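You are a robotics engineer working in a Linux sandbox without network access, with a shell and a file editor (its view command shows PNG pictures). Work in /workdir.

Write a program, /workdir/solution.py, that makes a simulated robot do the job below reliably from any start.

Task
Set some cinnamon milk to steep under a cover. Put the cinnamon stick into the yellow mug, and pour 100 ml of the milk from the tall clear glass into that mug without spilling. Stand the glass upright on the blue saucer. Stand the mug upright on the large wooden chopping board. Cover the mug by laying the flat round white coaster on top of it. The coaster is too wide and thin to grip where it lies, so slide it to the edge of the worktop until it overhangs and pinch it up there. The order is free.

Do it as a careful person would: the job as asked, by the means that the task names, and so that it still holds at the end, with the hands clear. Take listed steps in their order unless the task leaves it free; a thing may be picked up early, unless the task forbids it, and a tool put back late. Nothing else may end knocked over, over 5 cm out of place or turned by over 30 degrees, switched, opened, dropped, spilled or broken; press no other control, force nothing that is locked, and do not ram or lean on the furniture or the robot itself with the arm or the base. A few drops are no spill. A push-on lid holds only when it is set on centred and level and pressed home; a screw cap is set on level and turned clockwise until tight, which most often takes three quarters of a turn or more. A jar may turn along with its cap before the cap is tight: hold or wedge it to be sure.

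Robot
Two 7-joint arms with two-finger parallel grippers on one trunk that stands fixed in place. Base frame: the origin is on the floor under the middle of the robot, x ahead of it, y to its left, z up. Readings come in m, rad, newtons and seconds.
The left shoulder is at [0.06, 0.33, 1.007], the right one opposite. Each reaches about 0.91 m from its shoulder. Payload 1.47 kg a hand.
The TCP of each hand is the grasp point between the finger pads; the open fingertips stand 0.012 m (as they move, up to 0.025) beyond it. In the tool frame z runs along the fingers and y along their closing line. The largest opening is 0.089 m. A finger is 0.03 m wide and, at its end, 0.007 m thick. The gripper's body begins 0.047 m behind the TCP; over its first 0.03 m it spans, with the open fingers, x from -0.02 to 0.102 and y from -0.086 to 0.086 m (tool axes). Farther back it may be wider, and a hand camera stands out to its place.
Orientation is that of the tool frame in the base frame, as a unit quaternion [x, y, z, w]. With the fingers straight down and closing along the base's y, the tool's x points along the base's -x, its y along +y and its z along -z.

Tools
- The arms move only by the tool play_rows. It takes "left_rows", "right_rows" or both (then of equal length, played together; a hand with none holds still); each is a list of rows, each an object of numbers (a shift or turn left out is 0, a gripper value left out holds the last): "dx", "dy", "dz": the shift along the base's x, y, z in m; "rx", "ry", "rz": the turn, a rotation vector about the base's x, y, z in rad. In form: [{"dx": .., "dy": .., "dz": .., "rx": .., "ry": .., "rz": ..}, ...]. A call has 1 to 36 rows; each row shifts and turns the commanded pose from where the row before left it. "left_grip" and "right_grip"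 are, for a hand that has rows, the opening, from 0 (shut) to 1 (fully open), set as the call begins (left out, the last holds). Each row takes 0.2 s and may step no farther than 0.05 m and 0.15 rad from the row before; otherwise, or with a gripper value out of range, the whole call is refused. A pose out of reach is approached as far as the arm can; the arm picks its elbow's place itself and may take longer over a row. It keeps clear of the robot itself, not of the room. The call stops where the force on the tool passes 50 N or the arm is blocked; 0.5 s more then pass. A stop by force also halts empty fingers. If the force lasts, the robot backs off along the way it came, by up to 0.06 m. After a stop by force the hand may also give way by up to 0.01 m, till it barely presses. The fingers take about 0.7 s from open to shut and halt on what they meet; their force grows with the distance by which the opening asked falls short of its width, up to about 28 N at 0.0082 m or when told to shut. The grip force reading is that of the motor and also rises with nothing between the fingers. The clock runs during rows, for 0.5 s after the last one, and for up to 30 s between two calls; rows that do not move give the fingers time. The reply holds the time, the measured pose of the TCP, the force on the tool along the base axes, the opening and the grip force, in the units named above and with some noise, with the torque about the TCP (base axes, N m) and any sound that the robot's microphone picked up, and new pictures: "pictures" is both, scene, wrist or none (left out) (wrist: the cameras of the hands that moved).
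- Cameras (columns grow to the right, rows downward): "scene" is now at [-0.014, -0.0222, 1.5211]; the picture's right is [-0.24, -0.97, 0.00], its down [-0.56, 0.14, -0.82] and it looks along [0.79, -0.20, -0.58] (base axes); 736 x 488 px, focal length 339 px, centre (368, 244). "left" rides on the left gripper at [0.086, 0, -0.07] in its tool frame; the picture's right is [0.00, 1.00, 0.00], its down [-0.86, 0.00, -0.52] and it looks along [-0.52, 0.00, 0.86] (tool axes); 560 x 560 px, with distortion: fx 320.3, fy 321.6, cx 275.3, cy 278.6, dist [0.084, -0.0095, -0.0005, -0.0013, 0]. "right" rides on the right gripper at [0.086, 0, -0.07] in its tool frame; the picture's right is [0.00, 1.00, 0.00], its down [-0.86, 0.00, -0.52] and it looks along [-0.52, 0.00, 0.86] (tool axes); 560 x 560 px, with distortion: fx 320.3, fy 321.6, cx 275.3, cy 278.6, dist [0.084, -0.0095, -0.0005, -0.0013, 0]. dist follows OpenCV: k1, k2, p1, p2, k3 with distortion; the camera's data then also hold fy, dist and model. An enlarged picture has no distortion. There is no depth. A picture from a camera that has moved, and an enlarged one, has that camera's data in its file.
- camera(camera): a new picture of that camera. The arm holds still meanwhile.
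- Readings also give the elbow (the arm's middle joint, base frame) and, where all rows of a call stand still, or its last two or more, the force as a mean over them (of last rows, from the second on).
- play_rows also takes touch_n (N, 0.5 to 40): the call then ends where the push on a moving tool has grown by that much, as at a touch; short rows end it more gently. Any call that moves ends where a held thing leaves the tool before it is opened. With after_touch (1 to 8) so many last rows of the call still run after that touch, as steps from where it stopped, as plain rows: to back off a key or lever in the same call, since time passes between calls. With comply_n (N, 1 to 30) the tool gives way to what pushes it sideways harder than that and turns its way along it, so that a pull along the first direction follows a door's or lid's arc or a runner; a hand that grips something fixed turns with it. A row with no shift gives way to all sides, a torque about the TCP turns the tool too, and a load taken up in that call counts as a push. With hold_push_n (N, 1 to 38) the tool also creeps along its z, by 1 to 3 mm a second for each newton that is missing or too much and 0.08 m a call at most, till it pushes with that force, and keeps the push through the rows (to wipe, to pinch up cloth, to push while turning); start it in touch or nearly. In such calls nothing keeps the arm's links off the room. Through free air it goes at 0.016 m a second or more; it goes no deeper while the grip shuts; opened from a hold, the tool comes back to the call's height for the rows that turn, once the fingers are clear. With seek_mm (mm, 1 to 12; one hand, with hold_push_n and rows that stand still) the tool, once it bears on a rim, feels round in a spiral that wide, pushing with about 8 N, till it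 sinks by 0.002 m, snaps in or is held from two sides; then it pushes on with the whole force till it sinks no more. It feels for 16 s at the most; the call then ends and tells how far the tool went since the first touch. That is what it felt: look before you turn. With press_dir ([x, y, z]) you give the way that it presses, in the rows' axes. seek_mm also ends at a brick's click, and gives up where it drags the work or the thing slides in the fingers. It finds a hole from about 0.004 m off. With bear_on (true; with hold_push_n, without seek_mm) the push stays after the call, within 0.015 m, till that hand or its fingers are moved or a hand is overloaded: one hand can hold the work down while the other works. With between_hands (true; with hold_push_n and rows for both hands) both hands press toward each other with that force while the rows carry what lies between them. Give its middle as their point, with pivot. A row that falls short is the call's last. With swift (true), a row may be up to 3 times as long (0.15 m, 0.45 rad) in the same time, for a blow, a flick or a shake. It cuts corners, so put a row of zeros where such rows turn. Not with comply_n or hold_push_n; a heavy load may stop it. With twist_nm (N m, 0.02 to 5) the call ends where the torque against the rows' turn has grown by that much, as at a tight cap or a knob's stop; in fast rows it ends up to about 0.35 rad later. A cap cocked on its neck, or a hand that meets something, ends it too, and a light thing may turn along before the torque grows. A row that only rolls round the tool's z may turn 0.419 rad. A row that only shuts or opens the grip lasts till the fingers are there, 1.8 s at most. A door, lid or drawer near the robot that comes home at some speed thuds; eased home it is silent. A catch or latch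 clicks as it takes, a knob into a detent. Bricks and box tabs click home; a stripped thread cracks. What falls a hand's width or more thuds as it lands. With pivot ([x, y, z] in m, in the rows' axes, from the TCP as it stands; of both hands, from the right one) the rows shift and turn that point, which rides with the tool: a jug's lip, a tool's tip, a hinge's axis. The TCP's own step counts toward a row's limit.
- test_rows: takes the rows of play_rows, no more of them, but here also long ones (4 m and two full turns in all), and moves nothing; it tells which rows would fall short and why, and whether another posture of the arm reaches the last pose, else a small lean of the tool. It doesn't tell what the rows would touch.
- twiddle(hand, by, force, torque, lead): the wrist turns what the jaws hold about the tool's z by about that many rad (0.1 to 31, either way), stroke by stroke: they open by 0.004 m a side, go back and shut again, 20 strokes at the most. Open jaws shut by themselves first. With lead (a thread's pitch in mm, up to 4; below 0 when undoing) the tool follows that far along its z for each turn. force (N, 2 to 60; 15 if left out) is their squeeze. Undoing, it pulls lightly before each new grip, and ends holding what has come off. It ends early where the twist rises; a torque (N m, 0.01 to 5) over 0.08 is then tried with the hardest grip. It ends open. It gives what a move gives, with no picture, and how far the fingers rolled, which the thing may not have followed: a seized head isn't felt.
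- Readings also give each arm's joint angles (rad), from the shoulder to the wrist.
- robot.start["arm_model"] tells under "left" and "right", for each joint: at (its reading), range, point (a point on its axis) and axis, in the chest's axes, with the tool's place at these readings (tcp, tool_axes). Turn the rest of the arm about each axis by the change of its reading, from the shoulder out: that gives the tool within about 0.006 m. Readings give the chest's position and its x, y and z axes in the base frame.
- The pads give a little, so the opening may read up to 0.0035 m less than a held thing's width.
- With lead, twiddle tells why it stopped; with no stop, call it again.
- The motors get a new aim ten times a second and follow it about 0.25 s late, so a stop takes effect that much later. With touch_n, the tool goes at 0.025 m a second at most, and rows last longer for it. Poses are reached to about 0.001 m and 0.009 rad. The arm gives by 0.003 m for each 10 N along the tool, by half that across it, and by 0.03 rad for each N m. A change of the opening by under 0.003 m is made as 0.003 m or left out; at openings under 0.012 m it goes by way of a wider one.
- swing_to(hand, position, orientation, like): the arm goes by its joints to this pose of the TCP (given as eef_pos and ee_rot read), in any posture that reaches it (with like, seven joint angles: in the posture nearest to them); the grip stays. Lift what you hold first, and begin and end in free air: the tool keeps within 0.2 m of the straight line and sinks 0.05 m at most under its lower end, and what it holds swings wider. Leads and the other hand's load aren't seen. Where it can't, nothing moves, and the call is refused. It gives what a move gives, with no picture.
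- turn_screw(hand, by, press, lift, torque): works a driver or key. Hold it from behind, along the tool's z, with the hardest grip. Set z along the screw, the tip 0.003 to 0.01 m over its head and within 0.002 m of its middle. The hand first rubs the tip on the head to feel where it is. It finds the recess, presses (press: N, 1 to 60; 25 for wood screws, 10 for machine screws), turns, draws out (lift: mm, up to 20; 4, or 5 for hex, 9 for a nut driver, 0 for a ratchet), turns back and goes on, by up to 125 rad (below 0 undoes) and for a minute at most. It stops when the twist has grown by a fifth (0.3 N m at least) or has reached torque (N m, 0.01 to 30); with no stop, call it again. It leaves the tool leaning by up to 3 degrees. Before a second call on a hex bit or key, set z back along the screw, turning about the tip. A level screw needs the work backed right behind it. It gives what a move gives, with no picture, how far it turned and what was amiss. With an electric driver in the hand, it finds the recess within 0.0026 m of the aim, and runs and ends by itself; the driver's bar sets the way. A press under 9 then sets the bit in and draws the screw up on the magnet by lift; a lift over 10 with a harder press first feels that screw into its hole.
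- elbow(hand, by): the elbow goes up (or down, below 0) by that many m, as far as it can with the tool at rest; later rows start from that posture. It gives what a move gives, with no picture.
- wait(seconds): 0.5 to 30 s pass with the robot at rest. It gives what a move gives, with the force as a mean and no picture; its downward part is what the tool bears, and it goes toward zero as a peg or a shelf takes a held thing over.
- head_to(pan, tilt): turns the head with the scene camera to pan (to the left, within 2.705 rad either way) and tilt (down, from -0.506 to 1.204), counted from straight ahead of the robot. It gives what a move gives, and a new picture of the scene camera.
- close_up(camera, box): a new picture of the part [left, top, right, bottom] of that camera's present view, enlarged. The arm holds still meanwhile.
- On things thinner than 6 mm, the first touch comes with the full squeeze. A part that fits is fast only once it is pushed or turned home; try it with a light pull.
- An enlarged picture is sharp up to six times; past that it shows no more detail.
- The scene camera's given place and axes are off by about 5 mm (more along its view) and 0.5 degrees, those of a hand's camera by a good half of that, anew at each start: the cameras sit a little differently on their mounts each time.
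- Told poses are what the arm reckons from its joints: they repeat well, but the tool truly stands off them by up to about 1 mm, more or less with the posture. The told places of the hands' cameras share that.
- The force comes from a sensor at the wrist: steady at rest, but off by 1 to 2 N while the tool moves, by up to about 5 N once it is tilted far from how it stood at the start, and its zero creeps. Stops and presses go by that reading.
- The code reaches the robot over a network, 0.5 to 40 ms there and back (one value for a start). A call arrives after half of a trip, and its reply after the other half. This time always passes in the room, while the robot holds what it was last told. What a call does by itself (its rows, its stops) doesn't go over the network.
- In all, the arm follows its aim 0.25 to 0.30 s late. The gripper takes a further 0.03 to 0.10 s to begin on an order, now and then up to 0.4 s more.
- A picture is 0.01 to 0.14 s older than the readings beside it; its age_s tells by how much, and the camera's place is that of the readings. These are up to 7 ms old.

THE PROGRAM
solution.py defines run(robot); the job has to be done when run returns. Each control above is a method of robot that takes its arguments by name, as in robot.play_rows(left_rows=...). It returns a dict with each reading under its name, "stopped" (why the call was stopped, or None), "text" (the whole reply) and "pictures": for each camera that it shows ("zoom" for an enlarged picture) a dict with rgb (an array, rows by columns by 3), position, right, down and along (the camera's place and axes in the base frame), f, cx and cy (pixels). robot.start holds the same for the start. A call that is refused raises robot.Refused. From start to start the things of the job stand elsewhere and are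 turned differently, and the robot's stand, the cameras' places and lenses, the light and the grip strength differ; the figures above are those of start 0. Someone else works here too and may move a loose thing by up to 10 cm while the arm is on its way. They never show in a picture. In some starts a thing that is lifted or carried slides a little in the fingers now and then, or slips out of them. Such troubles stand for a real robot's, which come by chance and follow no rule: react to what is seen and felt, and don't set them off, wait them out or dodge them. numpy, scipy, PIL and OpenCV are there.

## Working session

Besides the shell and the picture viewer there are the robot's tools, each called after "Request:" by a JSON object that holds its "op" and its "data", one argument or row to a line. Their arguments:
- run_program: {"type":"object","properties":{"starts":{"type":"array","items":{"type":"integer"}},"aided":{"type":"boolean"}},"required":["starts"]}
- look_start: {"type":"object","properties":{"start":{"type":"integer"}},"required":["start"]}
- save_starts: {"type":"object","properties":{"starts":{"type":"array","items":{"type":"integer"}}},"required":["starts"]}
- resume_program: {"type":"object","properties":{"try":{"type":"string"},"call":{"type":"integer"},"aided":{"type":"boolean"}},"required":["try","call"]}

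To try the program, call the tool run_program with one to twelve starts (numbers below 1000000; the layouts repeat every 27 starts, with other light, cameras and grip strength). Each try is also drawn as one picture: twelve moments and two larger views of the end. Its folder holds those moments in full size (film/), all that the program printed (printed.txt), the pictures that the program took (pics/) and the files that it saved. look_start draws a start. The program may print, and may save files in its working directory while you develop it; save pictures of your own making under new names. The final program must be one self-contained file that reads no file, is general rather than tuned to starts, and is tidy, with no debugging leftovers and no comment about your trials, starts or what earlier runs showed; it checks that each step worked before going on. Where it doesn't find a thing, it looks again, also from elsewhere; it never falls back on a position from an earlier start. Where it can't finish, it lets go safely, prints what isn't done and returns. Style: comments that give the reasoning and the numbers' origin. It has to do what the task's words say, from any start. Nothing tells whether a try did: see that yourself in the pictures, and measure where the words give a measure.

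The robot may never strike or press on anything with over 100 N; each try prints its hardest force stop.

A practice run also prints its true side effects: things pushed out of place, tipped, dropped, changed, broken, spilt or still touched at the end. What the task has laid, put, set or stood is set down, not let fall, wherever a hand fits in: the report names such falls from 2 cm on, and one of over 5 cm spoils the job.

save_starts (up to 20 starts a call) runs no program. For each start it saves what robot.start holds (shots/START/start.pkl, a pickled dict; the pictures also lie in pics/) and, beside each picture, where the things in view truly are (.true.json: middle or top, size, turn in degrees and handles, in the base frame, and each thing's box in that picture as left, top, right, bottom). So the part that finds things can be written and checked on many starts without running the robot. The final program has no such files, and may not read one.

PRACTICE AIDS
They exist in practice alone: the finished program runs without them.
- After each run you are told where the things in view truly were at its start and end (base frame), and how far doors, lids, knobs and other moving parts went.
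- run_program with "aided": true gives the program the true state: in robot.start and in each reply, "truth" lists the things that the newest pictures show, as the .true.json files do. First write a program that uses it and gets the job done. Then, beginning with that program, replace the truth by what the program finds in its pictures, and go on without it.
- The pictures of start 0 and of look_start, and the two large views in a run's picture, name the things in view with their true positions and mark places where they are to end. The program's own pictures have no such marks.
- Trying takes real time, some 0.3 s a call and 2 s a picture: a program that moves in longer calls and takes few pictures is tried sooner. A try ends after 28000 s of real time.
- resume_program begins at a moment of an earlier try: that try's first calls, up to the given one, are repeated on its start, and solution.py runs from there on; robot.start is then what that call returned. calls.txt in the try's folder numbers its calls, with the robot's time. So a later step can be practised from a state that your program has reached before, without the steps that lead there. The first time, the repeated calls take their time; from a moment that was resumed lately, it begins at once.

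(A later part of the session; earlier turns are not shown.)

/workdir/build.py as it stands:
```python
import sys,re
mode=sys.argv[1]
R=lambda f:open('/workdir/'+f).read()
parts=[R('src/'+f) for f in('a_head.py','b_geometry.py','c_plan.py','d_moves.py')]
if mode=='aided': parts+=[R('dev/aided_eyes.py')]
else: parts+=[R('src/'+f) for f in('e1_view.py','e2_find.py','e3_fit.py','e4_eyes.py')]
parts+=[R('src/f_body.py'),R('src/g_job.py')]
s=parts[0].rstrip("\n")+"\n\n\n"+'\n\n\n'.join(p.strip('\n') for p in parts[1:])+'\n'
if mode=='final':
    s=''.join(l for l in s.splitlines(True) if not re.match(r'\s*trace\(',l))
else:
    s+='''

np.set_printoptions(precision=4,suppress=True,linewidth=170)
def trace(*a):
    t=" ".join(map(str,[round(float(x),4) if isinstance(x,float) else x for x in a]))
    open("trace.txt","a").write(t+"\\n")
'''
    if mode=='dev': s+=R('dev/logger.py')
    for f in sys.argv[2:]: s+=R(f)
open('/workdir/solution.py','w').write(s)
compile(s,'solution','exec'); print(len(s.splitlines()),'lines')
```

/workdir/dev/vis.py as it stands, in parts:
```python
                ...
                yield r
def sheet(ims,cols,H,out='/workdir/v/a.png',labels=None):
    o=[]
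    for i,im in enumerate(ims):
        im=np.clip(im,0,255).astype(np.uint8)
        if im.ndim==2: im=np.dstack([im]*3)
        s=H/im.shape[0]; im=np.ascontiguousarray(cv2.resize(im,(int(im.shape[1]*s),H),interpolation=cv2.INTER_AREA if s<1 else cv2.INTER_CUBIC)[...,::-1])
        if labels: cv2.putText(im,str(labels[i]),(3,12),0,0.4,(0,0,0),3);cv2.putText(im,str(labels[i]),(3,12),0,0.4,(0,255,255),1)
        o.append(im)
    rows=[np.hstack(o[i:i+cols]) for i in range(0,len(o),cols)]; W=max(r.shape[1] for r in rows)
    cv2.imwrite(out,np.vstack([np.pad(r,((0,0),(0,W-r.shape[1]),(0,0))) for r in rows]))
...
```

```bash
cd /workdir; cat > dev/t80.py <<'EOF'
import sys,cv2,numpy as np,glob,os
# usage: t80.py cols run:idx ...  (idx = index into sorted hand pictures list, or name)
ims=[]
for a in sys.argv[2:]:
    r,n=a.split(':'); r=r.replace('_','_start')
    f=glob.glob(f'/workdir/runs/{r}/pics/{n}*.png')[0]
    im=cv2.imread(f); im=cv2.resize(im,(400,int(400*im.shape[0]/im.shape[1])))
    c=np.zeros((400,400,3),np.uint8); c[:min(400,im.shape[0])]=im[:400]
    cv2.putText(c,r[9:]+' '+os.path.basename(f),(5,18),0,0.55,(0,0,255),2); ims.append(c)
k=int(sys.argv[1]); 
while len(ims)%k: ims.append(np.zeros((400,400,3),np.uint8))
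cv2.imwrite('/workdir/v/a.png',np.vstack([np.hstack(ims[i:i+k]) for i in range(0,len(ims),k)]))
EOF
for s in 1006 1002 1010; do ls runs/041_start$s/pics | grep png | sed -n 13,36p | tr '\n' ' '; echo; done
```

```text
017_left.png 023_right.png 027_right.png 033_left.png 040_right.png 042_right.png 049_scene.png 050_zoom.png 051_scene.png 052_zoom.png 053_scene.png 054_zoom.png 055_scene.png 056_zoom.png 057_scene.png 060_right.png 065_left.png 069_left.png 073_left.png 078_left.png 081_left.png 085_left.png 087_left.png 093_left.png 
017_left.png 022_right.png 026_right.png 031_left.png 036_left.png 039_left.png 045_left.png 047_left.png 051_left.png 052_left.png 060_left.png 065_left.png 067_left.png 079_scene.png 080_zoom.png 081_scene.png 082_zoom.png 083_scene.png 084_zoom.png 085_scene.png 086_zoom.png 087_scene.png 090_left.png 096_right.png 
017_left.png 022_right.png 026_right.png 030_right.png 032_right.png 039_right.png 041_right.png 046_right.png 047_right.png 054_right.png 063_left.png 065_left.png 076_scene.png 077_zoom.png 078_scene.png 079_zoom.png 080_scene.png 081_zoom.png 082_scene.png 083_zoom.png 084_scene.png 087_left.png 091_left.png 096_left.png 
```

```bash
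cd /workdir; python dev/t80.py 4 041_1000:027 041_1000:034 041_1000:036 041_1000:059 041_1006:027 041_1006:040 041_1006:042 041_1006:065 041_1002:026 041_1002:065 041_1002:067 041_1002:090 041_1010:017 041_1010:063 041_1010:065 041_1010:087
```

```text
(no output)
```

View /workdir/v/a.png

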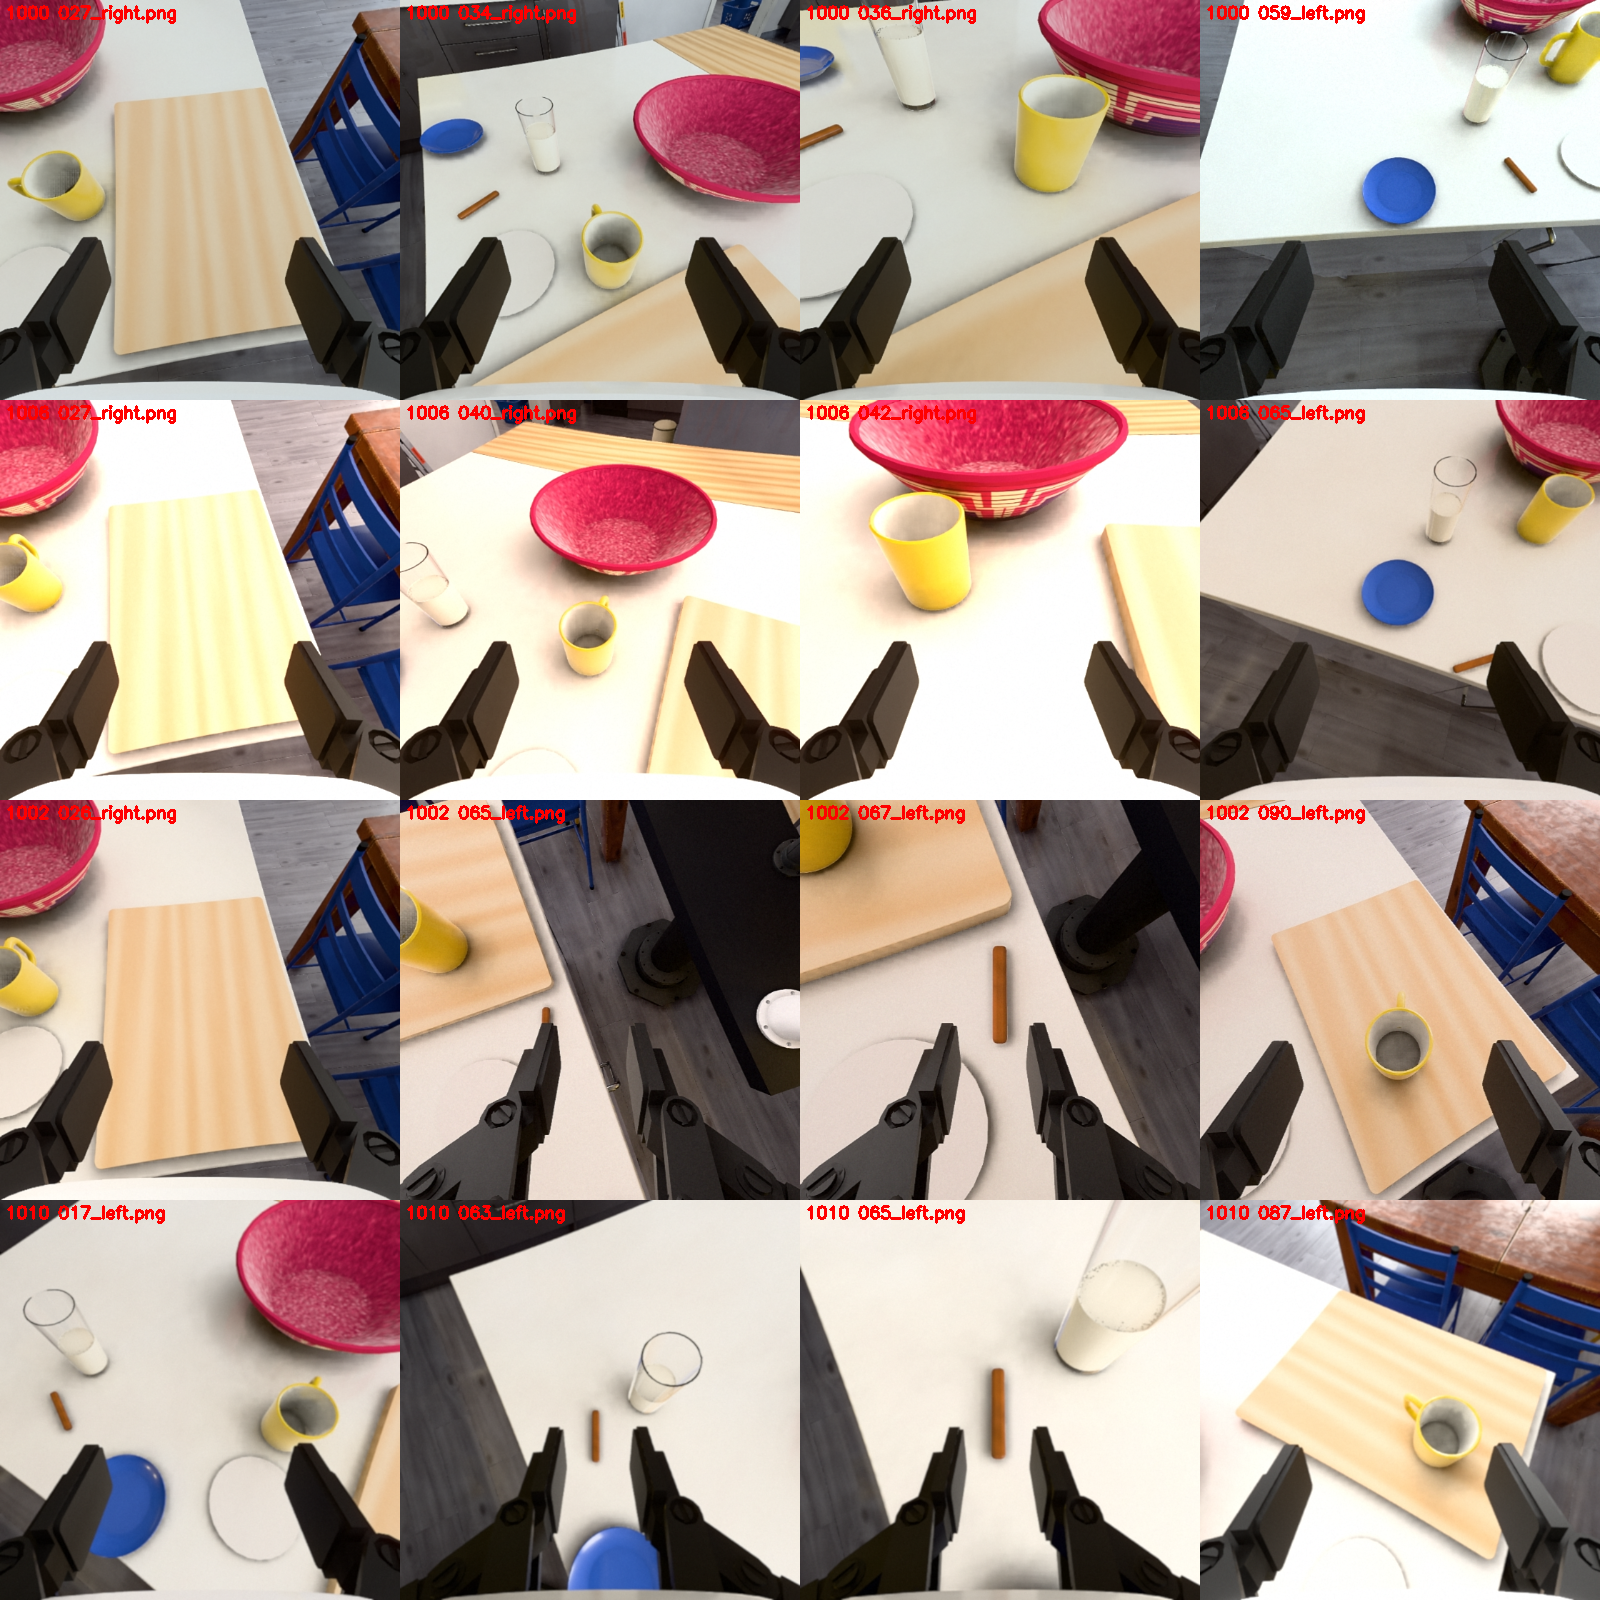

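```bash
cd /workdir; python dev/t80.py 4 041_1002:009 041_1002:082 041_1002:011 041_1002:084 041_1010:007 041_1010:077 041_1010:013 041_1010:083 041_1010:011 041_1010:081 041_1010:009 041_1010:079
```

```text
(no output)
```

View /workdir/v/a.png

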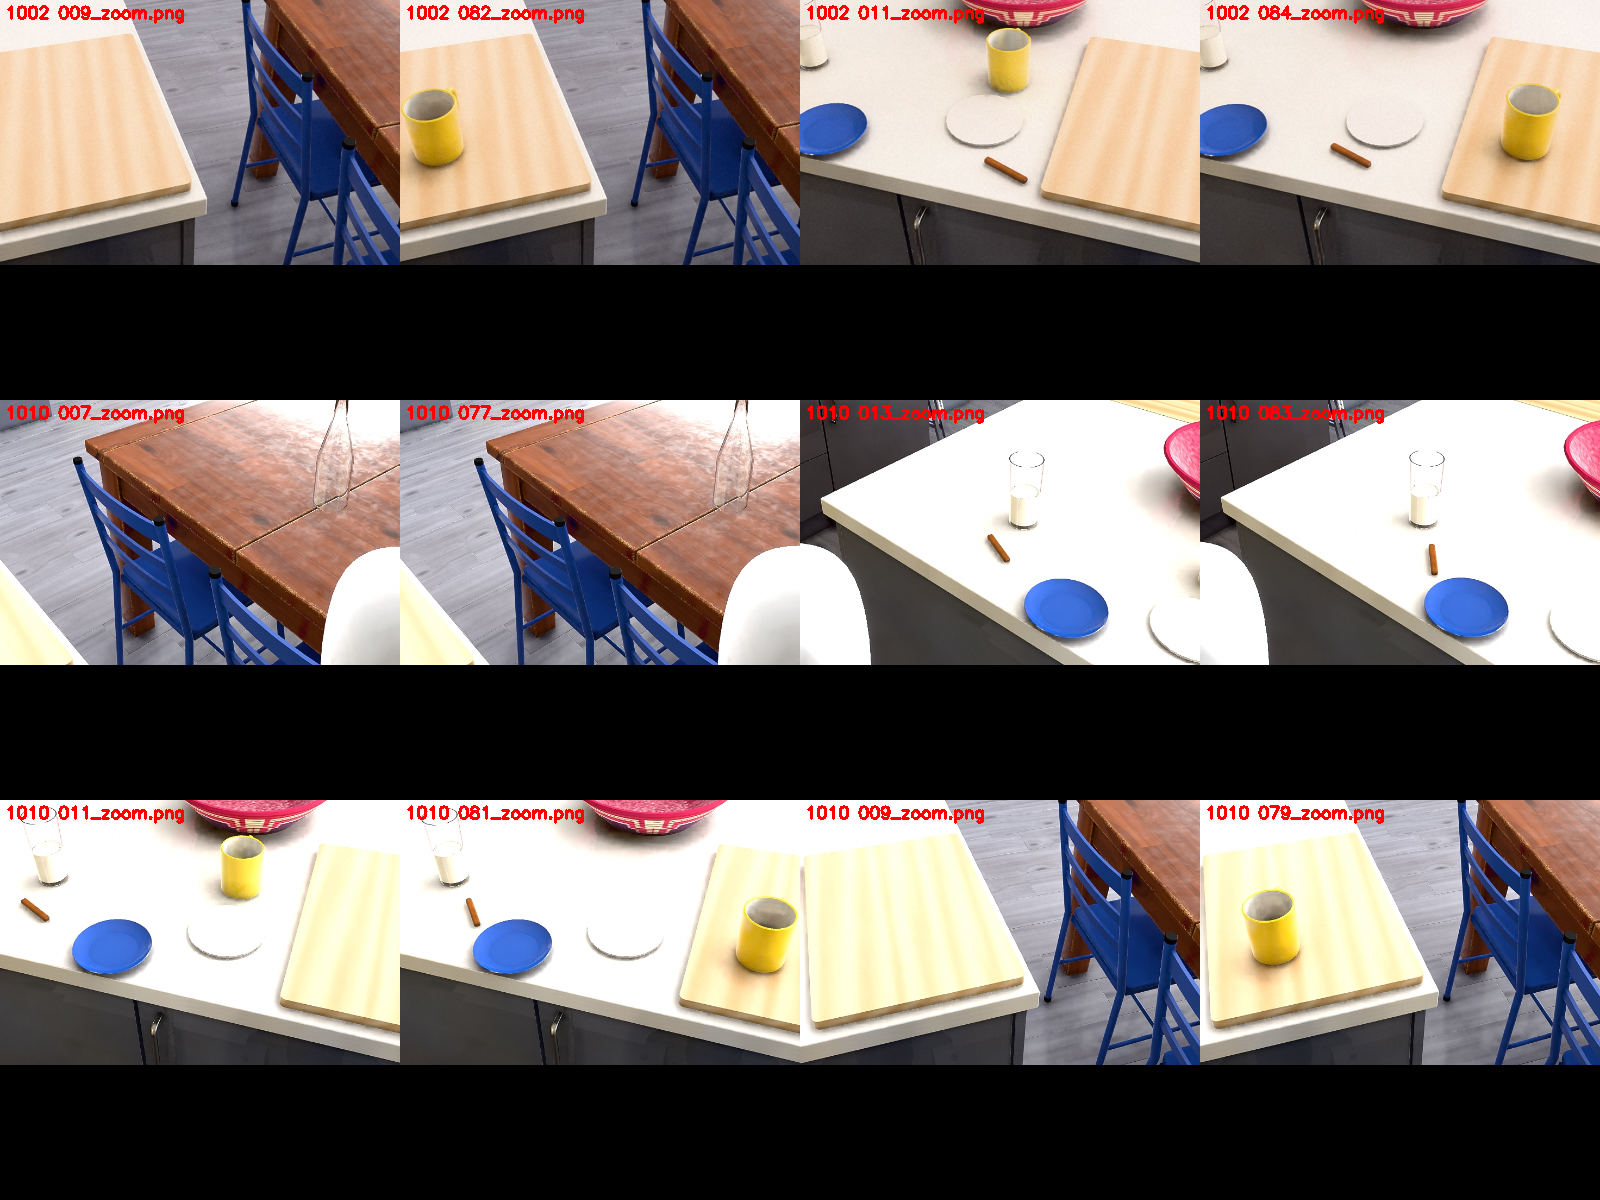

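```bash
cd /workdir; python build.py dev; df -h /workdir | tail -1; du -sh runs
```

```text
2438 lines
/dev/vda        252G   11G   71G  14% /
9.0G	runs
```

Request:
{"op": "run_program", "data": {
  "starts": [161,162,163,164,165,166,167,168,169,170,171,172],
  "aided": true
}}

```text
start 161: the program ran to its end; ended at 589 s after 317 calls; force stops 0; side effects: none; picture: runs/042_start161/film.png
truly, at the start (base frame, m): cinnamon stick middle [0.488, 0.246, 0.915], turned 21.0 degrees; yellow mug middle [0.708, 0.327, 0.956], turned -45.0 degrees; tall glass middle [0.557, 0.672, 0.98], turned 44.0 degrees; saucer middle [0.431, 0.361, 0.919], turned -47.0 degrees; large chopping board top [0.919, 0.092, 0.928], turned 45.0 degrees; coaster middle [0.618, 0.174, 0.913], turned -16.0 degrees
truly, at the end (base frame, m): yellow mug middle [0.827, 0.045, 0.974], turned -47.0 degrees; tall glass middle [0.432, 0.364, 0.986], turned -23.0 degrees; saucer middle [0.431, 0.361, 0.919], turned -47.0 degrees; large chopping board top [0.919, 0.092, 0.928], turned 45.0 degrees; coaster middle [0.816, 0.063, 1.024], turned -65.0 degrees
truly, parts that move: island top drawer slides from 0 (shut) to 430 (open) mm: 0 at the start, 0 to 0 on the way, 0 at the end; island cupboard door turns from 0 (shut) to 105 (open) degrees: 0 at the start, 0 to 0 on the way, 0 at the end
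Trouble: the mug has slid in the fingers.
Trouble: the glass has slid in the fingers.
Done: 107 ml of milk steep under the coaster.

start 162: the program ran to its end; ended at 374 s after 177 calls; force stops 0; side effects: none; picture: runs/042_start162/film.png
truly, at the start (base frame, m): cinnamon stick middle [0.726, -0.132, 0.915], turned 39.0 degrees; yellow mug middle [0.73, -0.339, 0.956], turned 99.0 degrees; tall glass middle [0.78, 0.113, 0.98], turned 17.0 degrees; saucer middle [0.555, 0.144, 0.919], turned -108.0 degrees; coaster middle [0.536, -0.153, 0.913], turned 73.0 degrees
truly, at the end (base frame, m): yellow mug middle [0.647, -0.552, 0.974], turned 101.0 degrees; tall glass middle [0.557, 0.143, 0.986], turned 28.0 degrees; saucer middle [0.555, 0.144, 0.919], turned -108.0 degrees; large chopping board top [0.715, -0.585, 0.928], turned 0.0 degrees; coaster middle [0.651, -0.571, 1.024], turned 67.0 degrees
truly, parts that move: island top drawer slides from 0 (shut) to 430 (open) mm: 0 at the start, 0 to 0 on the way, 0 at the end
Done: 103 ml of milk steep under the coaster.

start 163: the program ran to its end; ended at 363 s after 171 calls; force stops 0; side effects: none; picture: runs/042_start163/film.png
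truly, at the start (base frame, m): cinnamon stick middle [0.564, 0.344, 0.915], turned 24.0 degrees; yellow mug middle [0.732, 0.154, 0.956], turned 84.0 degrees; tall glass middle [0.712, 0.396, 0.98], turned 106.0 degrees; saucer middle [0.544, 0.568, 0.919], turned -177.0 degrees; large chopping board top [0.715, -0.085, 0.928], turned 0.0 degrees; coaster middle [0.59, 0.194, 0.913], turned -78.0 degrees
truly, at the end (base frame, m): yellow mug middle [0.619, -0.016, 0.974], turned 84.0 degrees; tall glass middle [0.543, 0.561, 0.986], turned 121.0 degrees; saucer middle [0.544, 0.568, 0.919], turned -177.0 degrees; coaster middle [0.613, -0.031, 1.024], turned -93.0 degrees
truly, parts that move: island top drawer slides from 0 (shut) to 430 (open) mm: 0 at the start, 0 to 0 on the way, 0 at the end; island cupboard door turns from 0 (shut) to 105 (open) degrees: 0 at the start, 0 to 0 on the way, 0 at the end
Done: 106 ml of milk steep under the coaster.

start 164: the program ran to its end; ended at 348 s after 167 calls; force stops 0; side effects: none; picture: runs/042_start164/film.png
truly, at the start (base frame, m): cinnamon stick middle [0.746, 0.281, 0.915], turned -75.0 degrees; yellow mug middle [0.779, 0.15, 0.956], turned 0.0 degrees; tall glass middle [0.697, 0.536, 0.98], turned 164.0 degrees; saucer middle [0.641, 0.365, 0.919], turned 89.0 degrees; large chopping board top [0.715, -0.135, 0.928], turned 0.0 degrees; coaster middle [0.602, 0.123, 0.913], turned 85.0 degrees
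truly, at the end (base frame, m): yellow mug middle [0.631, -0.092, 0.974], turned -20.0 degrees; tall glass middle [0.641, 0.359, 0.986], turned 100.0 degrees; saucer middle [0.641, 0.365, 0.919], turned 89.0 degrees; large chopping board top [0.715, -0.135, 0.928], turned 0.0 degrees; coaster middle [0.611, -0.082, 1.024], turned 77.0 degrees
truly, parts that move: island top drawer slides from 0 (shut) to 430 (open) mm: 0 at the start, 0 to 0 on the way, 0 at the end; island cupboard door turns from 0 (shut) to 105 (open) degrees: 0 at the start, 0 to 0 on the way, 0 at the end
Done: 96 ml of milk steep under the coaster.

start 165: the program ran to its end; ended at 379 s after 188 calls; force stops 0; side effects: none; picture: runs/042_start165/film.png
truly, at the start (base frame, m): cinnamon stick middle [0.532, 0.188, 0.915], turned -111.0 degrees; yellow mug middle [0.779, 0.25, 0.956], turned 0.0 degrees; tall glass middle [0.713, 0.637, 0.98], turned -170.0 degrees; saucer middle [0.533, 0.497, 0.919], turned -92.0 degrees; large chopping board top [0.715, -0.035, 0.928], turned 0.0 degrees; coaster middle [0.638, 0.257, 0.913], turned 89.0 degrees
truly, at the end (base frame, m): yellow mug middle [0.632, 0.002, 0.974], turned -37.0 degrees; tall glass middle [0.534, 0.496, 0.986], turned 126.0 degrees; saucer middle [0.533, 0.497, 0.919], turned -92.0 degrees; coaster middle [0.616, 0.014, 1.024], turned 54.0 degrees
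truly, parts that move: island cupboard door turns from 0 (shut) to 105 (open) degrees: 0 at the start, 0 to 0 on the way, 0 at the end; island top drawer slides from 0 (shut) to 430 (open) mm: 0 at the start, 0 to 0 on the way, 0 at the end
Done: 99 ml of milk steep under the coaster.

start 166: the program ran to its end; ended at 422 s after 224 calls; force stops 0; side effects: none; picture: runs/042_start166/film.png
truly, at the start (base frame, m): cinnamon stick middle [0.634, 0.536, 0.915], turned -120.0 degrees; yellow mug middle [0.779, 0.2, 0.956], turned 0.0 degrees; tall glass middle [0.709, 0.318, 0.98], turned -64.0 degrees; saucer middle [0.57, 0.372, 0.919], turned 18.0 degrees; large chopping board top [0.715, -0.085, 0.928], turned 0.0 degrees; coaster middle [0.598, 0.181, 0.913], turned 14.0 degrees
truly, at the end (base frame, m): yellow mug middle [0.63, -0.033, 0.974], turned 0.0 degrees; tall glass middle [0.569, 0.375, 0.986], turned -94.0 degrees; saucer middle [0.57, 0.372, 0.919], turned 18.0 degrees; coaster middle [0.611, -0.027, 1.024], turned -12.0 degrees
truly, parts that move: island top drawer slides from 0 (shut) to 430 (open) mm: 0 at the start, 0 to 0 on the way, 0 at the end; island cupboard door turns from 0 (shut) to 105 (open) degrees: 0 at the start, 0 to 0 on the way, 0 at the end
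Trouble: the glass has slid in the fingers.
Done: 110 ml of milk steep under the coaster.

start 167: the program ran to its end; ended at 375 s after 184 calls; force stops 0; side effects: none; picture: runs/042_start167/film.png
truly, at the start (base frame, m): cinnamon stick middle [0.54, 0.47, 0.915], turned -61.0 degrees; yellow mug middle [0.74, 0.268, 0.956], turned -51.0 degrees; tall glass middle [0.569, 0.67, 0.98], turned -107.0 degrees; saucer middle [0.29, 0.475, 0.919], turned 177.0 degrees; large chopping board top [0.919, 0.092, 0.928], turned 45.0 degrees; coaster middle [0.622, 0.198, 0.913], turned 45.0 degrees
truly, at the end (base frame, m): yellow mug middle [0.829, 0.035, 0.974], turned -50.0 degrees; tall glass middle [0.291, 0.473, 0.986], turned -170.0 degrees; saucer middle [0.29, 0.475, 0.919], turned 177.0 degrees; large chopping board top [0.919, 0.092, 0.928], turned 45.0 degrees; coaster middle [0.816, 0.049, 1.024], turned 3.0 degrees
truly, parts that move: island top drawer slides from 0 (shut) to 430 (open) mm: 0 at the start, 0 to 0 on the way, 0 at the end; island cupboard door turns from 0 (shut) to 105 (open) degrees: 0 at the start, 0 to 0 on the way, 0 at the end
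Done: 100 ml of milk steep under the coaster.

start 168: the program ran to its end; ended at 444 s after 224 calls; force stops 0; side effects: none; picture: runs/042_start168/film.png
truly, at the start (base frame, m): cinnamon stick middle [0.711, -0.286, 0.915], turned -69.0 degrees; yellow mug middle [0.692, -0.409, 0.956], turned -45.0 degrees; tall glass middle [0.814, -0.016, 0.98], turned -87.0 degrees; saucer middle [0.755, -0.172, 0.919], turned -124.0 degrees; large chopping board top [0.446, -0.566, 0.928], turned -45.0 degrees; coaster middle [0.568, -0.231, 0.913], turned -56.0 degrees
truly, at the end (base frame, m): yellow mug middle [0.492, -0.627, 0.974], turned -101.0 degrees; tall glass middle [0.755, -0.173, 0.986], turned -120.0 degrees; saucer middle [0.755, -0.172, 0.919], turned -124.0 degrees; large chopping board top [0.446, -0.566, 0.928], turned -45.0 degrees; coaster middle [0.498, -0.604, 1.024], turned -86.0 degrees
Done: 102 ml of milk steep under the coaster.

start 169: the program ran to its end; ended at 418 s after 211 calls; force stops 0; side effects: none; picture: runs/042_start169/film.png
truly, at the start (base frame, m): cinnamon stick middle [0.503, 0.344, 0.915], turned -55.0 degrees; yellow mug middle [0.779, 0.2, 0.956], turned 0.0 degrees; tall glass middle [0.737, 0.464, 0.98], turned 88.0 degrees; saucer middle [0.58, 0.502, 0.919], turned 3.0 degrees; large chopping board top [0.715, -0.085, 0.928], turned 0.0 degrees; coaster middle [0.554, 0.184, 0.913], turned 144.0 degrees
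truly, at the end (base frame, m): yellow mug middle [0.63, -0.052, 0.974], turned -52.0 degrees; tall glass middle [0.582, 0.5, 0.986], turned 49.0 degrees; saucer middle [0.58, 0.502, 0.919], turned 3.0 degrees; large chopping board top [0.715, -0.085, 0.928], turned 0.0 degrees; coaster middle [0.618, -0.036, 1.024], turned 122.0 degrees
truly, parts that move: island top drawer slides from 0 (shut) to 430 (open) mm: 0 at the start, 0 to 0 on the way, 0 at the end; island cupboard door turns from 0 (shut) to 105 (open) degrees: 0 at the start, 0 to 0 on the way, 0 at the end
Trouble: the right arm has no clear way on from where it is.
Done: 99 ml of milk steep under the coaster.

start 170: the program ran to its end; ended at 390 s after 179 calls; force stops 0; side effects: none; picture: runs/042_start170/film.png
truly, at the start (base frame, m): cinnamon stick middle [0.689, 0.166, 0.915], turned 107.0 degrees; yellow mug middle [0.713, 0.329, 0.956], turned 87.0 degrees; tall glass middle [0.709, 0.621, 0.98], turned -25.0 degrees; saucer middle [0.547, 0.577, 0.919], turned 136.0 degrees; large chopping board top [0.715, -0.085, 0.928], turned 0.0 degrees; coaster middle [0.582, 0.248, 0.913], turned -96.0 degrees
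truly, at the end (base frame, m): yellow mug middle [0.617, -0.016, 0.974], turned 87.0 degrees; tall glass middle [0.55, 0.576, 0.986], turned 43.0 degrees; saucer middle [0.547, 0.577, 0.919], turned 136.0 degrees; coaster middle [0.616, -0.032, 1.024], turned -117.0 degrees
truly, parts that move: island top drawer slides from 0 (shut) to 430 (open) mm: 0 at the start, 0 to 0 on the way, 0 at the end; island cupboard door turns from 0 (shut) to 105 (open) degrees: 0 at the start, 0 to 0 on the way, 0 at the end
Done: 103 ml of milk steep under the coaster.

start 171: the program ran to its end; ended at 368 s after 178 calls; force stops 0; side effects: none; picture: runs/042_start171/film.png
truly, at the start (base frame, m): cinnamon stick middle [0.654, 0.327, 0.915], turned 146.0 degrees; yellow mug middle [0.779, 0.2, 0.956], turned 0.0 degrees; tall glass middle [0.63, 0.449, 0.98], turned 127.0 degrees; saucer middle [0.672, 0.613, 0.919], turned -152.0 degrees; large chopping board top [0.715, -0.085, 0.928], turned 0.0 degrees; coaster middle [0.559, 0.194, 0.913], turned 148.0 degrees
truly, at the end (base frame, m): yellow mug middle [0.634, -0.039, 0.974], turned -32.0 degrees; tall glass middle [0.673, 0.613, 0.986], turned 133.0 degrees; saucer middle [0.672, 0.613, 0.919], turned -152.0 degrees; coaster middle [0.617, -0.03, 1.024], turned 135.0 degrees
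truly, parts that move: island top drawer slides from 0 (shut) to 430 (open) mm: 0 at the start, 0 to 0 on the way, 0 at the end; island cupboard door turns from 0 (shut) to 105 (open) degrees: 0 at the start, 0 to 0 on the way, 0 at the end
Done: 101 ml of milk steep under the coaster.

start 172: the program ran to its end; ended at 362 s after 176 calls; force stops 0; side effects: none; picture: runs/042_start172/film.png
truly, at the start (base frame, m): cinnamon stick middle [0.635, 0.372, 0.915], turned 96.0 degrees; yellow mug middle [0.763, 0.338, 0.956], turned 45.0 degrees; tall glass middle [0.559, 0.665, 0.98], turned -82.0 degrees; saucer middle [0.323, 0.462, 0.919], turned -65.0 degrees; large chopping board top [0.919, 0.092, 0.928], turned 45.0 degrees; coaster middle [0.614, 0.185, 0.913], turned 49.0 degrees
truly, at the end (base frame, m): yellow mug middle [0.828, 0.067, 0.974], turned 20.0 degrees; tall glass middle [0.326, 0.463, 0.986], turned -132.0 degrees; saucer middle [0.323, 0.462, 0.919], turned -65.0 degrees; large chopping board top [0.919, 0.092, 0.928], turned 45.0 degrees; coaster middle [0.81, 0.061, 1.024], turned 2.0 degrees
truly, parts that move: island top drawer slides from 0 (shut) to 430 (open) mm: 0 at the start, 0 to 0 on the way, 0 at the end; island cupboard door turns from 0 (shut) to 105 (open) degrees: 0 at the start, 0 to 0 on the way, 0 at the end
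Done: 118 ml of milk steep under the coaster.
```

```bash
cd /workdir; for s in 172 166 161; do echo == $s; grep -v "^  sight\|^shift" runs/042_start$s/trace.txt | sed -n '/STEP pour_milk/,/STEP slide/p' | cut -c1-170; done; cat dev/t72.py
```

```text
== 172
STEP pour_milk 123.1
begin left 3.3694 [-0.7781 -0.3355 -0.103   2.2579  1.3955  0.7481 -1.7203] 1
PIC 24 left advance/pour_milk/pick_vessel/reach/look_round/hand_views t=135.0
PIC 25 left advance/pour_milk/pick_vessel/reach/find/look_at/hand_views t=138.6
PIC 26 left advance/pour_milk/pick_vessel/gauge/gauge/hand_views t=138.6
gauge 170.5784 0.5286
grip glass 0.0592 26.2
PIC 27 left advance/pour_milk/pick_vessel/regard/seat/hand_views t=147.5
  seat glass 0.525 [0.0027 0.0002 0.0003] 0.0
PIC 28 left advance/pour_milk/pick_vessel/secure/regard/seat/hand_views t=148.9
  seat glass 0.5738 [ 0.0003 -0.0004 -0.0003] 0.0
convey glass False 176.2 [0.1, 0.2, -3.9] 25.1
PIC 29 left advance/pour_milk/convey/unshifted/secure/regard/seat/hand_views t=176.2
  seat glass 0.6808 [ 0.0006 -0.0008 -0.0009] 0.0
PIC 30 left advance/pour_milk/moved/look_at/hand_views t=176.2
PIC 31 left advance/pour_milk/pour/unshifted/secure/regard/seat/hand_views t=181.8
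  seat glass 0.6018 [ 0.0004 -0.0002 -0.0003] 0.0
PIC 32 left advance/pour_milk/pour/moved/look_at/hand_views t=181.8
tilt 74.5598 74.4695
tilt 76.0598 76.3416 keep 70.5784 slant -45.0
PIC 33 left advance/pour_milk/pour/regard/seat/hand_views t=199.4
  seat glass 0.55 [ 0.0003 -0.0002 -0.0003] 0.0
PIC 34 left advance/pour_milk/secure/regard/seat/hand_views t=204.8
  seat glass 0.6587 [-0.      0.      0.0001] 0.0
convey glass False 226.5 [0.5, 0.3, -2.6] 22.5
PIC 35 left advance/pour_milk/deliver/convey/secure/regard/seat/hand_views t=228.0
  seat glass 0.6375 [ 0.      0.     -0.0001] 0.0
convey glass False 233.5 [-0.1, 0.3, -3.1] 22.3
PIC 36 left advance/pour_milk/deliver/convey/secure/regard/seat/hand_views t=233.5
  seat glass 0.6375 [ 0.0004  0.0011 -0.0043] 0.0
PIC 37 left advance/pour_milk/deliver/moved/look_at/hand_views t=233.5
stood glass [ 0.0005 -0.0003  0.0012] [0.4, 0.5, -0.6]
PIC 38 left advance/pour_milk/deliver/stand/leave/find/look_at/hand_views t=242.6
PIC 39 left advance/pour_milk/deliver/stand/leave/gauge/gauge/hand_views t=242.6
gauge 52.4357 0.6894
STEP slide_coaster 245.4
== 166
STEP pour_milk 144.8
begin left 2.4259 [-0.2583 -0.1653  0.007   2.0981  1.4431  0.7431 -1.7324] 1
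PIC 27 left advance/pour_milk/pick_vessel/reach/look_round/hand_views t=156.2
PIC 28 left advance/pour_milk/pick_vessel/reach/find/look_at/hand_views t=159.7
PIC 29 left advance/pour_milk/pick_vessel/gauge/gauge/hand_views t=159.7
gauge 160.7641 0.6401
grip glass 0.0572 21.2
PIC 30 left advance/pour_milk/pick_vessel/regard/seat/hand_views t=169.0
  seat glass 0.5866 [ 0.0045  0.0005 -0.0002] 0.0
PIC 31 left advance/pour_milk/pick_vessel/secure/regard/seat/hand_views t=170.3
  seat glass 0.6148 [-0.0004  0.0001 -0.0002] 0.0
convey glass False 184.1 [0.6, -1.1, -5.6] 20.9
PIC 32 left advance/pour_milk/convey/unshifted/secure/regard/seat/hand_views t=184.1
  seat glass 0.65 [-0.0001 -0.     -0.    ] 0.0
PIC 33 left advance/pour_milk/moved/look_at/hand_views t=184.1
PIC 34 scene advance/pour_milk/moved/look_at/head_views t=185.9
PIC 35 zoom advance/pour_milk/moved/look_at t=185.9
PIC 36 left advance/pour_milk/pour/unshifted/secure/regard/seat/hand_views t=191.5
  seat glass 0.5798 [0.0095 0.001  0.0005] 5.0559
TROUBLE Trouble('the glass has slid in the fingers') 196.7 
PIC 37 left clear_hands/put_down/regard/seat/hand_views t=196.7
  seat glass 0.5875 [-0.0001  0.0002  0.0003] 0.0
convey glass False 199.7 [0.3, -1.2, -5.7] 20.2
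PIC 38 left clear_hands/put_down/convey/regard/seat/hand_views t=199.7
  seat glass 0.5875 [ 0. -0. -0.] 0.0
stood glass [-0.0001  0.0001  0.0008] [1.1, -1.1, -4.3]
PIC 39 left clear_hands/put_down/stand/leave/find/look_at/hand_views t=208.8
PIC 40 left clear_hands/put_down/stand/leave/gauge/gauge/hand_views t=208.8
gauge 155.9919 0.6236
PIC 41 scene survey/survey/head_views t=216.9
PIC 42 zoom survey/survey t=216.9
PIC 43 scene survey/survey/head_views t=218.3
PIC 44 zoom survey/survey t=218.3
PIC 45 scene survey/survey/head_views t=219.8
PIC 46 zoom survey/survey t=219.8
PIC 47 scene survey/survey/head_views t=221.1
PIC 48 zoom survey/survey t=221.1
middle 0.36
PIC 49 scene survey/survey t=227.8
begin left 0.1047 [-0.5455  0.0958  0.8438  1.7124  0.8397  0.8087 -1.2398] 1
PIC 50 left survey/look_out/look_round/hand_views t=232.5
begin left 0.0816 [-0.8606 -0.7271  0.0424  2.3672  0.9818  1.2841 -1.4528] 1
PIC 51 left survey/look_out/look_round/hand_views t=239.0
STEP pour_milk 239.0
begin left 2.665 [-0.2145  0.1853  0.1827  1.677   1.214   1.4222 -1.8251] 1
PIC 52 left advance/pour_milk/pick_vessel/reach/look_round/hand_views t=245.6
PIC 53 left advance/pour_milk/pick_vessel/reach/find/look_at/hand_views t=248.9
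PIC 54 left advance/pour_milk/pick_vessel/gauge/gauge/hand_views t=248.9
gauge 157.6271 0.6188
grip glass 0.059 23.8
PIC 55 left advance/pour_milk/pick_vessel/regard/seat/hand_views t=258.1
  seat glass 0.6375 [ 0.0018 -0.0001 -0.0003] 0.0
PIC 56 left advance/pour_milk/pick_vessel/secure/regard/seat/hand_views t=259.5
  seat glass 0.6875 [0. 0. 0.] 0.0
convey glass False 262.3 [0.6, -1.2, -5.4] 23.8
PIC 57 left advance/pour_milk/convey/unshifted/secure/regard/seat/hand_views t=262.3
  seat glass 0.675 [ 0.  0. -0.] 0.0
PIC 58 left advance/pour_milk/moved/look_at/hand_views t=262.3
PIC 59 left advance/pour_milk/pour/unshifted/secure/regard/seat/hand_views t=268.1
  seat glass 0.6168 [ 0.0002 -0.0001  0.0003] 0.0
PIC 60 left advance/pour_milk/pour/moved/look_at/hand_views t=268.1
tilt 75.7391 75.6643
tilt 77.2391 77.5475 keep 60.7641 slant -28.0
PIC 61 left advance/pour_milk/pour/regard/seat/hand_views t=285.4
  seat glass 0.6448 [-0.     -0.      0.0003] 0.0
PIC 62 left advance/pour_milk/secure/regard/seat/hand_views t=290.9
  seat glass 0.7 [ 0.  0. -0.] 0.0
convey glass False 301.0 [0.4, -1.4, -4.7] 23.9
PIC 63 left advance/pour_milk/deliver/convey/secure/regard/seat/hand_views t=302.5
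  seat glass 0.6665 [-0.0001  0.0001 -0.0003] 0.0
convey glass False 308.4 [0.4, -1.4, -4.4] 23.9
PIC 64 left advance/pour_milk/deliver/convey/secure/regard/seat/hand_views t=308.4
  seat glass 0.7524 [-0.  0. -0.] 0.0
PIC 65 left advance/pour_milk/deliver/moved/look_at/hand_views t=308.4
stood glass [-0.0002  0.0001  0.0006] [0.6, -1.2, -2.0]
PIC 66 left advance/pour_milk/deliver/stand/leave/find/look_at/hand_views t=318.0
PIC 67 left advance/pour_milk/deliver/stand/leave/gauge/gauge/hand_views t=318.0
gauge 50.9156 0.7125
STEP slide_coaster 320.6
== 161
STEP pour_milk 257.2
begin left 3.0855 [-0.8397 -0.317  -0.0667  2.2425  1.4094  0.7574 -1.7251] 1
PIC 54 left advance/pour_milk/pick_vessel/reach/look_round/hand_views t=266.9
PIC 55 left advance/pour_milk/pick_vessel/reach/find/look_at/hand_views t=271.5
PIC 56 left advance/pour_milk/pick_vessel/gauge/gauge/hand_views t=271.5
gauge 149.6144 0.5875
grip glass 0.0571 23.5
PIC 57 left advance/pour_milk/pick_vessel/regard/seat/hand_views t=280.4
  seat glass 0.55 [ 0.0014 -0.0007  0.0014] 0.0
PIC 58 left advance/pour_milk/pick_vessel/secure/regard/seat/hand_views t=281.8
  seat glass 0.5875 [-0.  0.  0.] 0.0
convey glass False 309.5 [2.0, -1.3, -2.7] 27.9
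PIC 59 left advance/pour_milk/convey/unshifted/secure/regard/seat/hand_views t=309.5
  seat glass 0.6428 [ 0.0005 -0.     -0.0029] 0.0
PIC 60 left advance/pour_milk/moved/look_at/hand_views t=309.5
PIC 61 left advance/pour_milk/pour/unshifted/secure/regard/seat/hand_views t=315.5
  seat glass 0.6297 [-0.      0.     -0.0003] 0.0
TROUBLE Trouble('the glass has slid in the fingers') 321.1 
PIC 62 left clear_hands/put_down/regard/seat/hand_views t=321.1
  seat glass 0.6386 [ 0.     -0.      0.0002] 0.0
convey glass False 322.7 [1.5, -2.2, -2.6] 28.0
PIC 63 left clear_hands/put_down/convey/regard/seat/hand_views t=322.7
  seat glass 0.6322 [ 0.  0. -0.] 0.0
stood glass [0.0006 0.0001 0.0015] [2.1, -1.6, -1.4]
PIC 64 left clear_hands/put_down/stand/leave/find/look_at/hand_views t=332.0
PIC 65 left clear_hands/put_down/stand/leave/gauge/gauge/hand_views t=332.0
gauge 149.1651 0.65
PIC 66 scene survey/survey/head_views t=340.8
PIC 67 zoom survey/survey t=340.8
PIC 68 scene survey/survey/head_views t=342.1
PIC 69 zoom survey/survey t=342.1
PIC 70 scene survey/survey/head_views t=343.6
PIC 71 zoom survey/survey t=343.6
PIC 72 scene survey/survey/head_views t=345.0
PIC 73 zoom survey/survey t=345.0
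middle -0.09
PIC 74 scene survey/survey t=352.5
begin right 0.0463 [-0.0039  0.6263  0.7065  1.1605 -0.6784  0.5513  0.3509] 1
PIC 75 right survey/look_out/look_round/hand_views t=356.1
begin right 0.0901 [-0.4517  0.7102  1.6464  1.7169 -0.2426  0.6282 -0.5803] 1
PIC 76 right survey/look_out/look_round/hand_views t=362.3
begin right 0.0687 [-1.0092  0.569   1.7461  1.8455  0.0412  0.6004 -0.7603] 1
PIC 77 right survey/look_out/look_round/hand_views t=366.6
begin right 0.0918 [ 0.0067  0.8843  1.5239  1.3945 -0.5159  0.7436 -0.4565] 1
PIC 78 right survey/look_out/look_round/hand_views t=371.8
begin left 0.1066 [-0.5581 -0.7691 -0.3931  2.3902  0.5782  0.9122 -1.1503] 1
PIC 79 left survey/look_out/look_round/hand_views t=381.6
begin left 0.0573 [-0.3813 -0.6705 -0.0646  2.3466  0.9026  1.131  -1.3832] 1
PIC 80 left survey/look_out/look_round/hand_views t=385.4
STEP pour_milk 385.4
begin left 3.5828 [-0.2294  0.1676  0.1825  1.6763  1.1684  0.9928 -1.6071] 1
PIC 81 left advance/pour_milk/pick_vessel/reach/look_round/hand_views t=391.3
PIC 82 left advance/pour_milk/pick_vessel/reach/find/look_at/hand_views t=395.1
PIC 83 left advance/pour_milk/pick_vessel/gauge/gauge/hand_views t=395.1
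gauge 147.5332 0.6666
grip glass 0.0569 23.8
PIC 84 left advance/pour_milk/pick_vessel/regard/seat/hand_views t=404.4
  seat glass 0.6156 [-0.0012 -0.0009  0.0019] 0.0
PIC 85 left advance/pour_milk/pick_vessel/secure/regard/seat/hand_views t=405.8
  seat glass 0.6054 [ 0.0001 -0.     -0.0003] 0.0
convey glass False 407.8 [1.7, -1.5, -3.0] 22.8
PIC 86 left advance/pour_milk/convey/unshifted/secure/regard/seat/hand_views t=407.8
  seat glass 0.625 [-0.0001 -0.      0.0004] 0.0
PIC 87 left advance/pour_milk/moved/look_at/hand_views t=407.8
PIC 88 left advance/pour_milk/pour/unshifted/secure/regard/seat/hand_views t=413.6
  seat glass 0.5859 [ 0.      0.     -0.0002] 0.0
PIC 89 left advance/pour_milk/pour/moved/look_at/hand_views t=413.6
tilt 77.1366 77.4012
tilt 78.6366 78.605 keep 49.6144 slant -45.0
PIC 90 left advance/pour_milk/pour/regard/seat/hand_views t=430.7
  seat glass 0.7633 [0.0063 0.0007 0.0006] 3.56
PIC 91 left advance/pour_milk/secure/regard/seat/hand_views t=436.2
  seat glass 0.8248 [ 0.0031 -0.0001 -0.005 ] 0.0
convey glass False 452.1 [1.5, -1.8, -2.0] 23.5
PIC 92 left advance/pour_milk/deliver/convey/secure/regard/seat/hand_views t=453.6
  seat glass 0.7125 [-0.0001 -0.      0.0002] 0.0
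convey glass False 459.5 [1.5, -1.8, -1.9] 23.8
PIC 93 left advance/pour_milk/deliver/convey/secure/regard/seat/hand_views t=459.5
  seat glass 0.8461 [ 0.0001  0.     -0.0002] 0.0
PIC 94 left advance/pour_milk/deliver/moved/look_at/hand_views t=459.5
stood glass [-0.0003  0.0008  0.0025] [1.3, -2.2, 0.6]
PIC 95 left advance/pour_milk/deliver/stand/leave/find/look_at/hand_views t=468.6
PIC 96 left advance/pour_milk/deliver/stand/leave/gauge/gauge/hand_views t=468.6
gauge 42.4784 0.6805
STEP slide_coaster 471.1
exec(open('vis.py').read())
import re
rows=[]
for d in sorted(glob.glob('/workdir/runs/03[1-9]_start*')+glob.glob('/workdir/runs/04*_start*')):
    try: t=open(d+'/trace.txt').read()
    except: continue
    ms=list(re.finditer(r'^tilt (\S+) (\S+) keep (\S+) slant (\S+)',t,re.M))
    if not ms: continue
    m=ms[0]; end,act,keep,slant=map(float,m.groups())
    before=t[:m.start()]; after=t[m.end():ms[1].start() if len(ms)>1 else None]
    g=[(float(a),float(b)) for a,b in re.findall(r'^gauge (\S+) (\S+)',after,re.M) if float(b)>.48]
    if not g: continue
    gs=[float(a) for a,b in re.findall(r'^gauge (\S+) (\S+)',before,re.M) if float(b)>.48]
    w,f=map(float,re.findall(r'^grip glass (\S+) (\S+)',before,re.M)[-1])
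    hand=re.findall(r'^begin (\w+)',before,re.M)[-1]
    s=re.search(r'seat glass \S+ \[(.*?)\] (\S+)',after); slid=np.linalg.norm(list(map(float,s.group(1).split())))
    st=re.search(r'stood glass \[(.*?)\]',after)
    rows.append((d[-12:],hand,keep,slant,act-end,w,f,slid,keep-g[0][0],gs[-1]-gs[0],float(st.group(1).split()[2]) if st else 0))
for r in sorted(rows,key=lambda r:r[8]): print(r[0],r[1],np.round(r[2:],4))
a=np.array([r[2:] for r in rows if r[7]<0.002]); y=a[:,6]; print(len(y),y.mean(),y.std())
for i,n in enumerate('keep slant dtilt width force slid err dg stood'.split()): print(n,np.corrcoef(a[:,i],y)[0,1].round(2))
print('abs slant',np.corrcoef(np.abs(a[:,1]),y)[0,1])
X=np.c_[np.ones(len(a)),a[:,0]-60,a[:,2],(a[:,3]-0.0585)*1000,np.abs(a[:,1])-40]; c=np.linalg.lstsq(X,y,rcond=None)[0]; print(c,(y-X@c).std())
```

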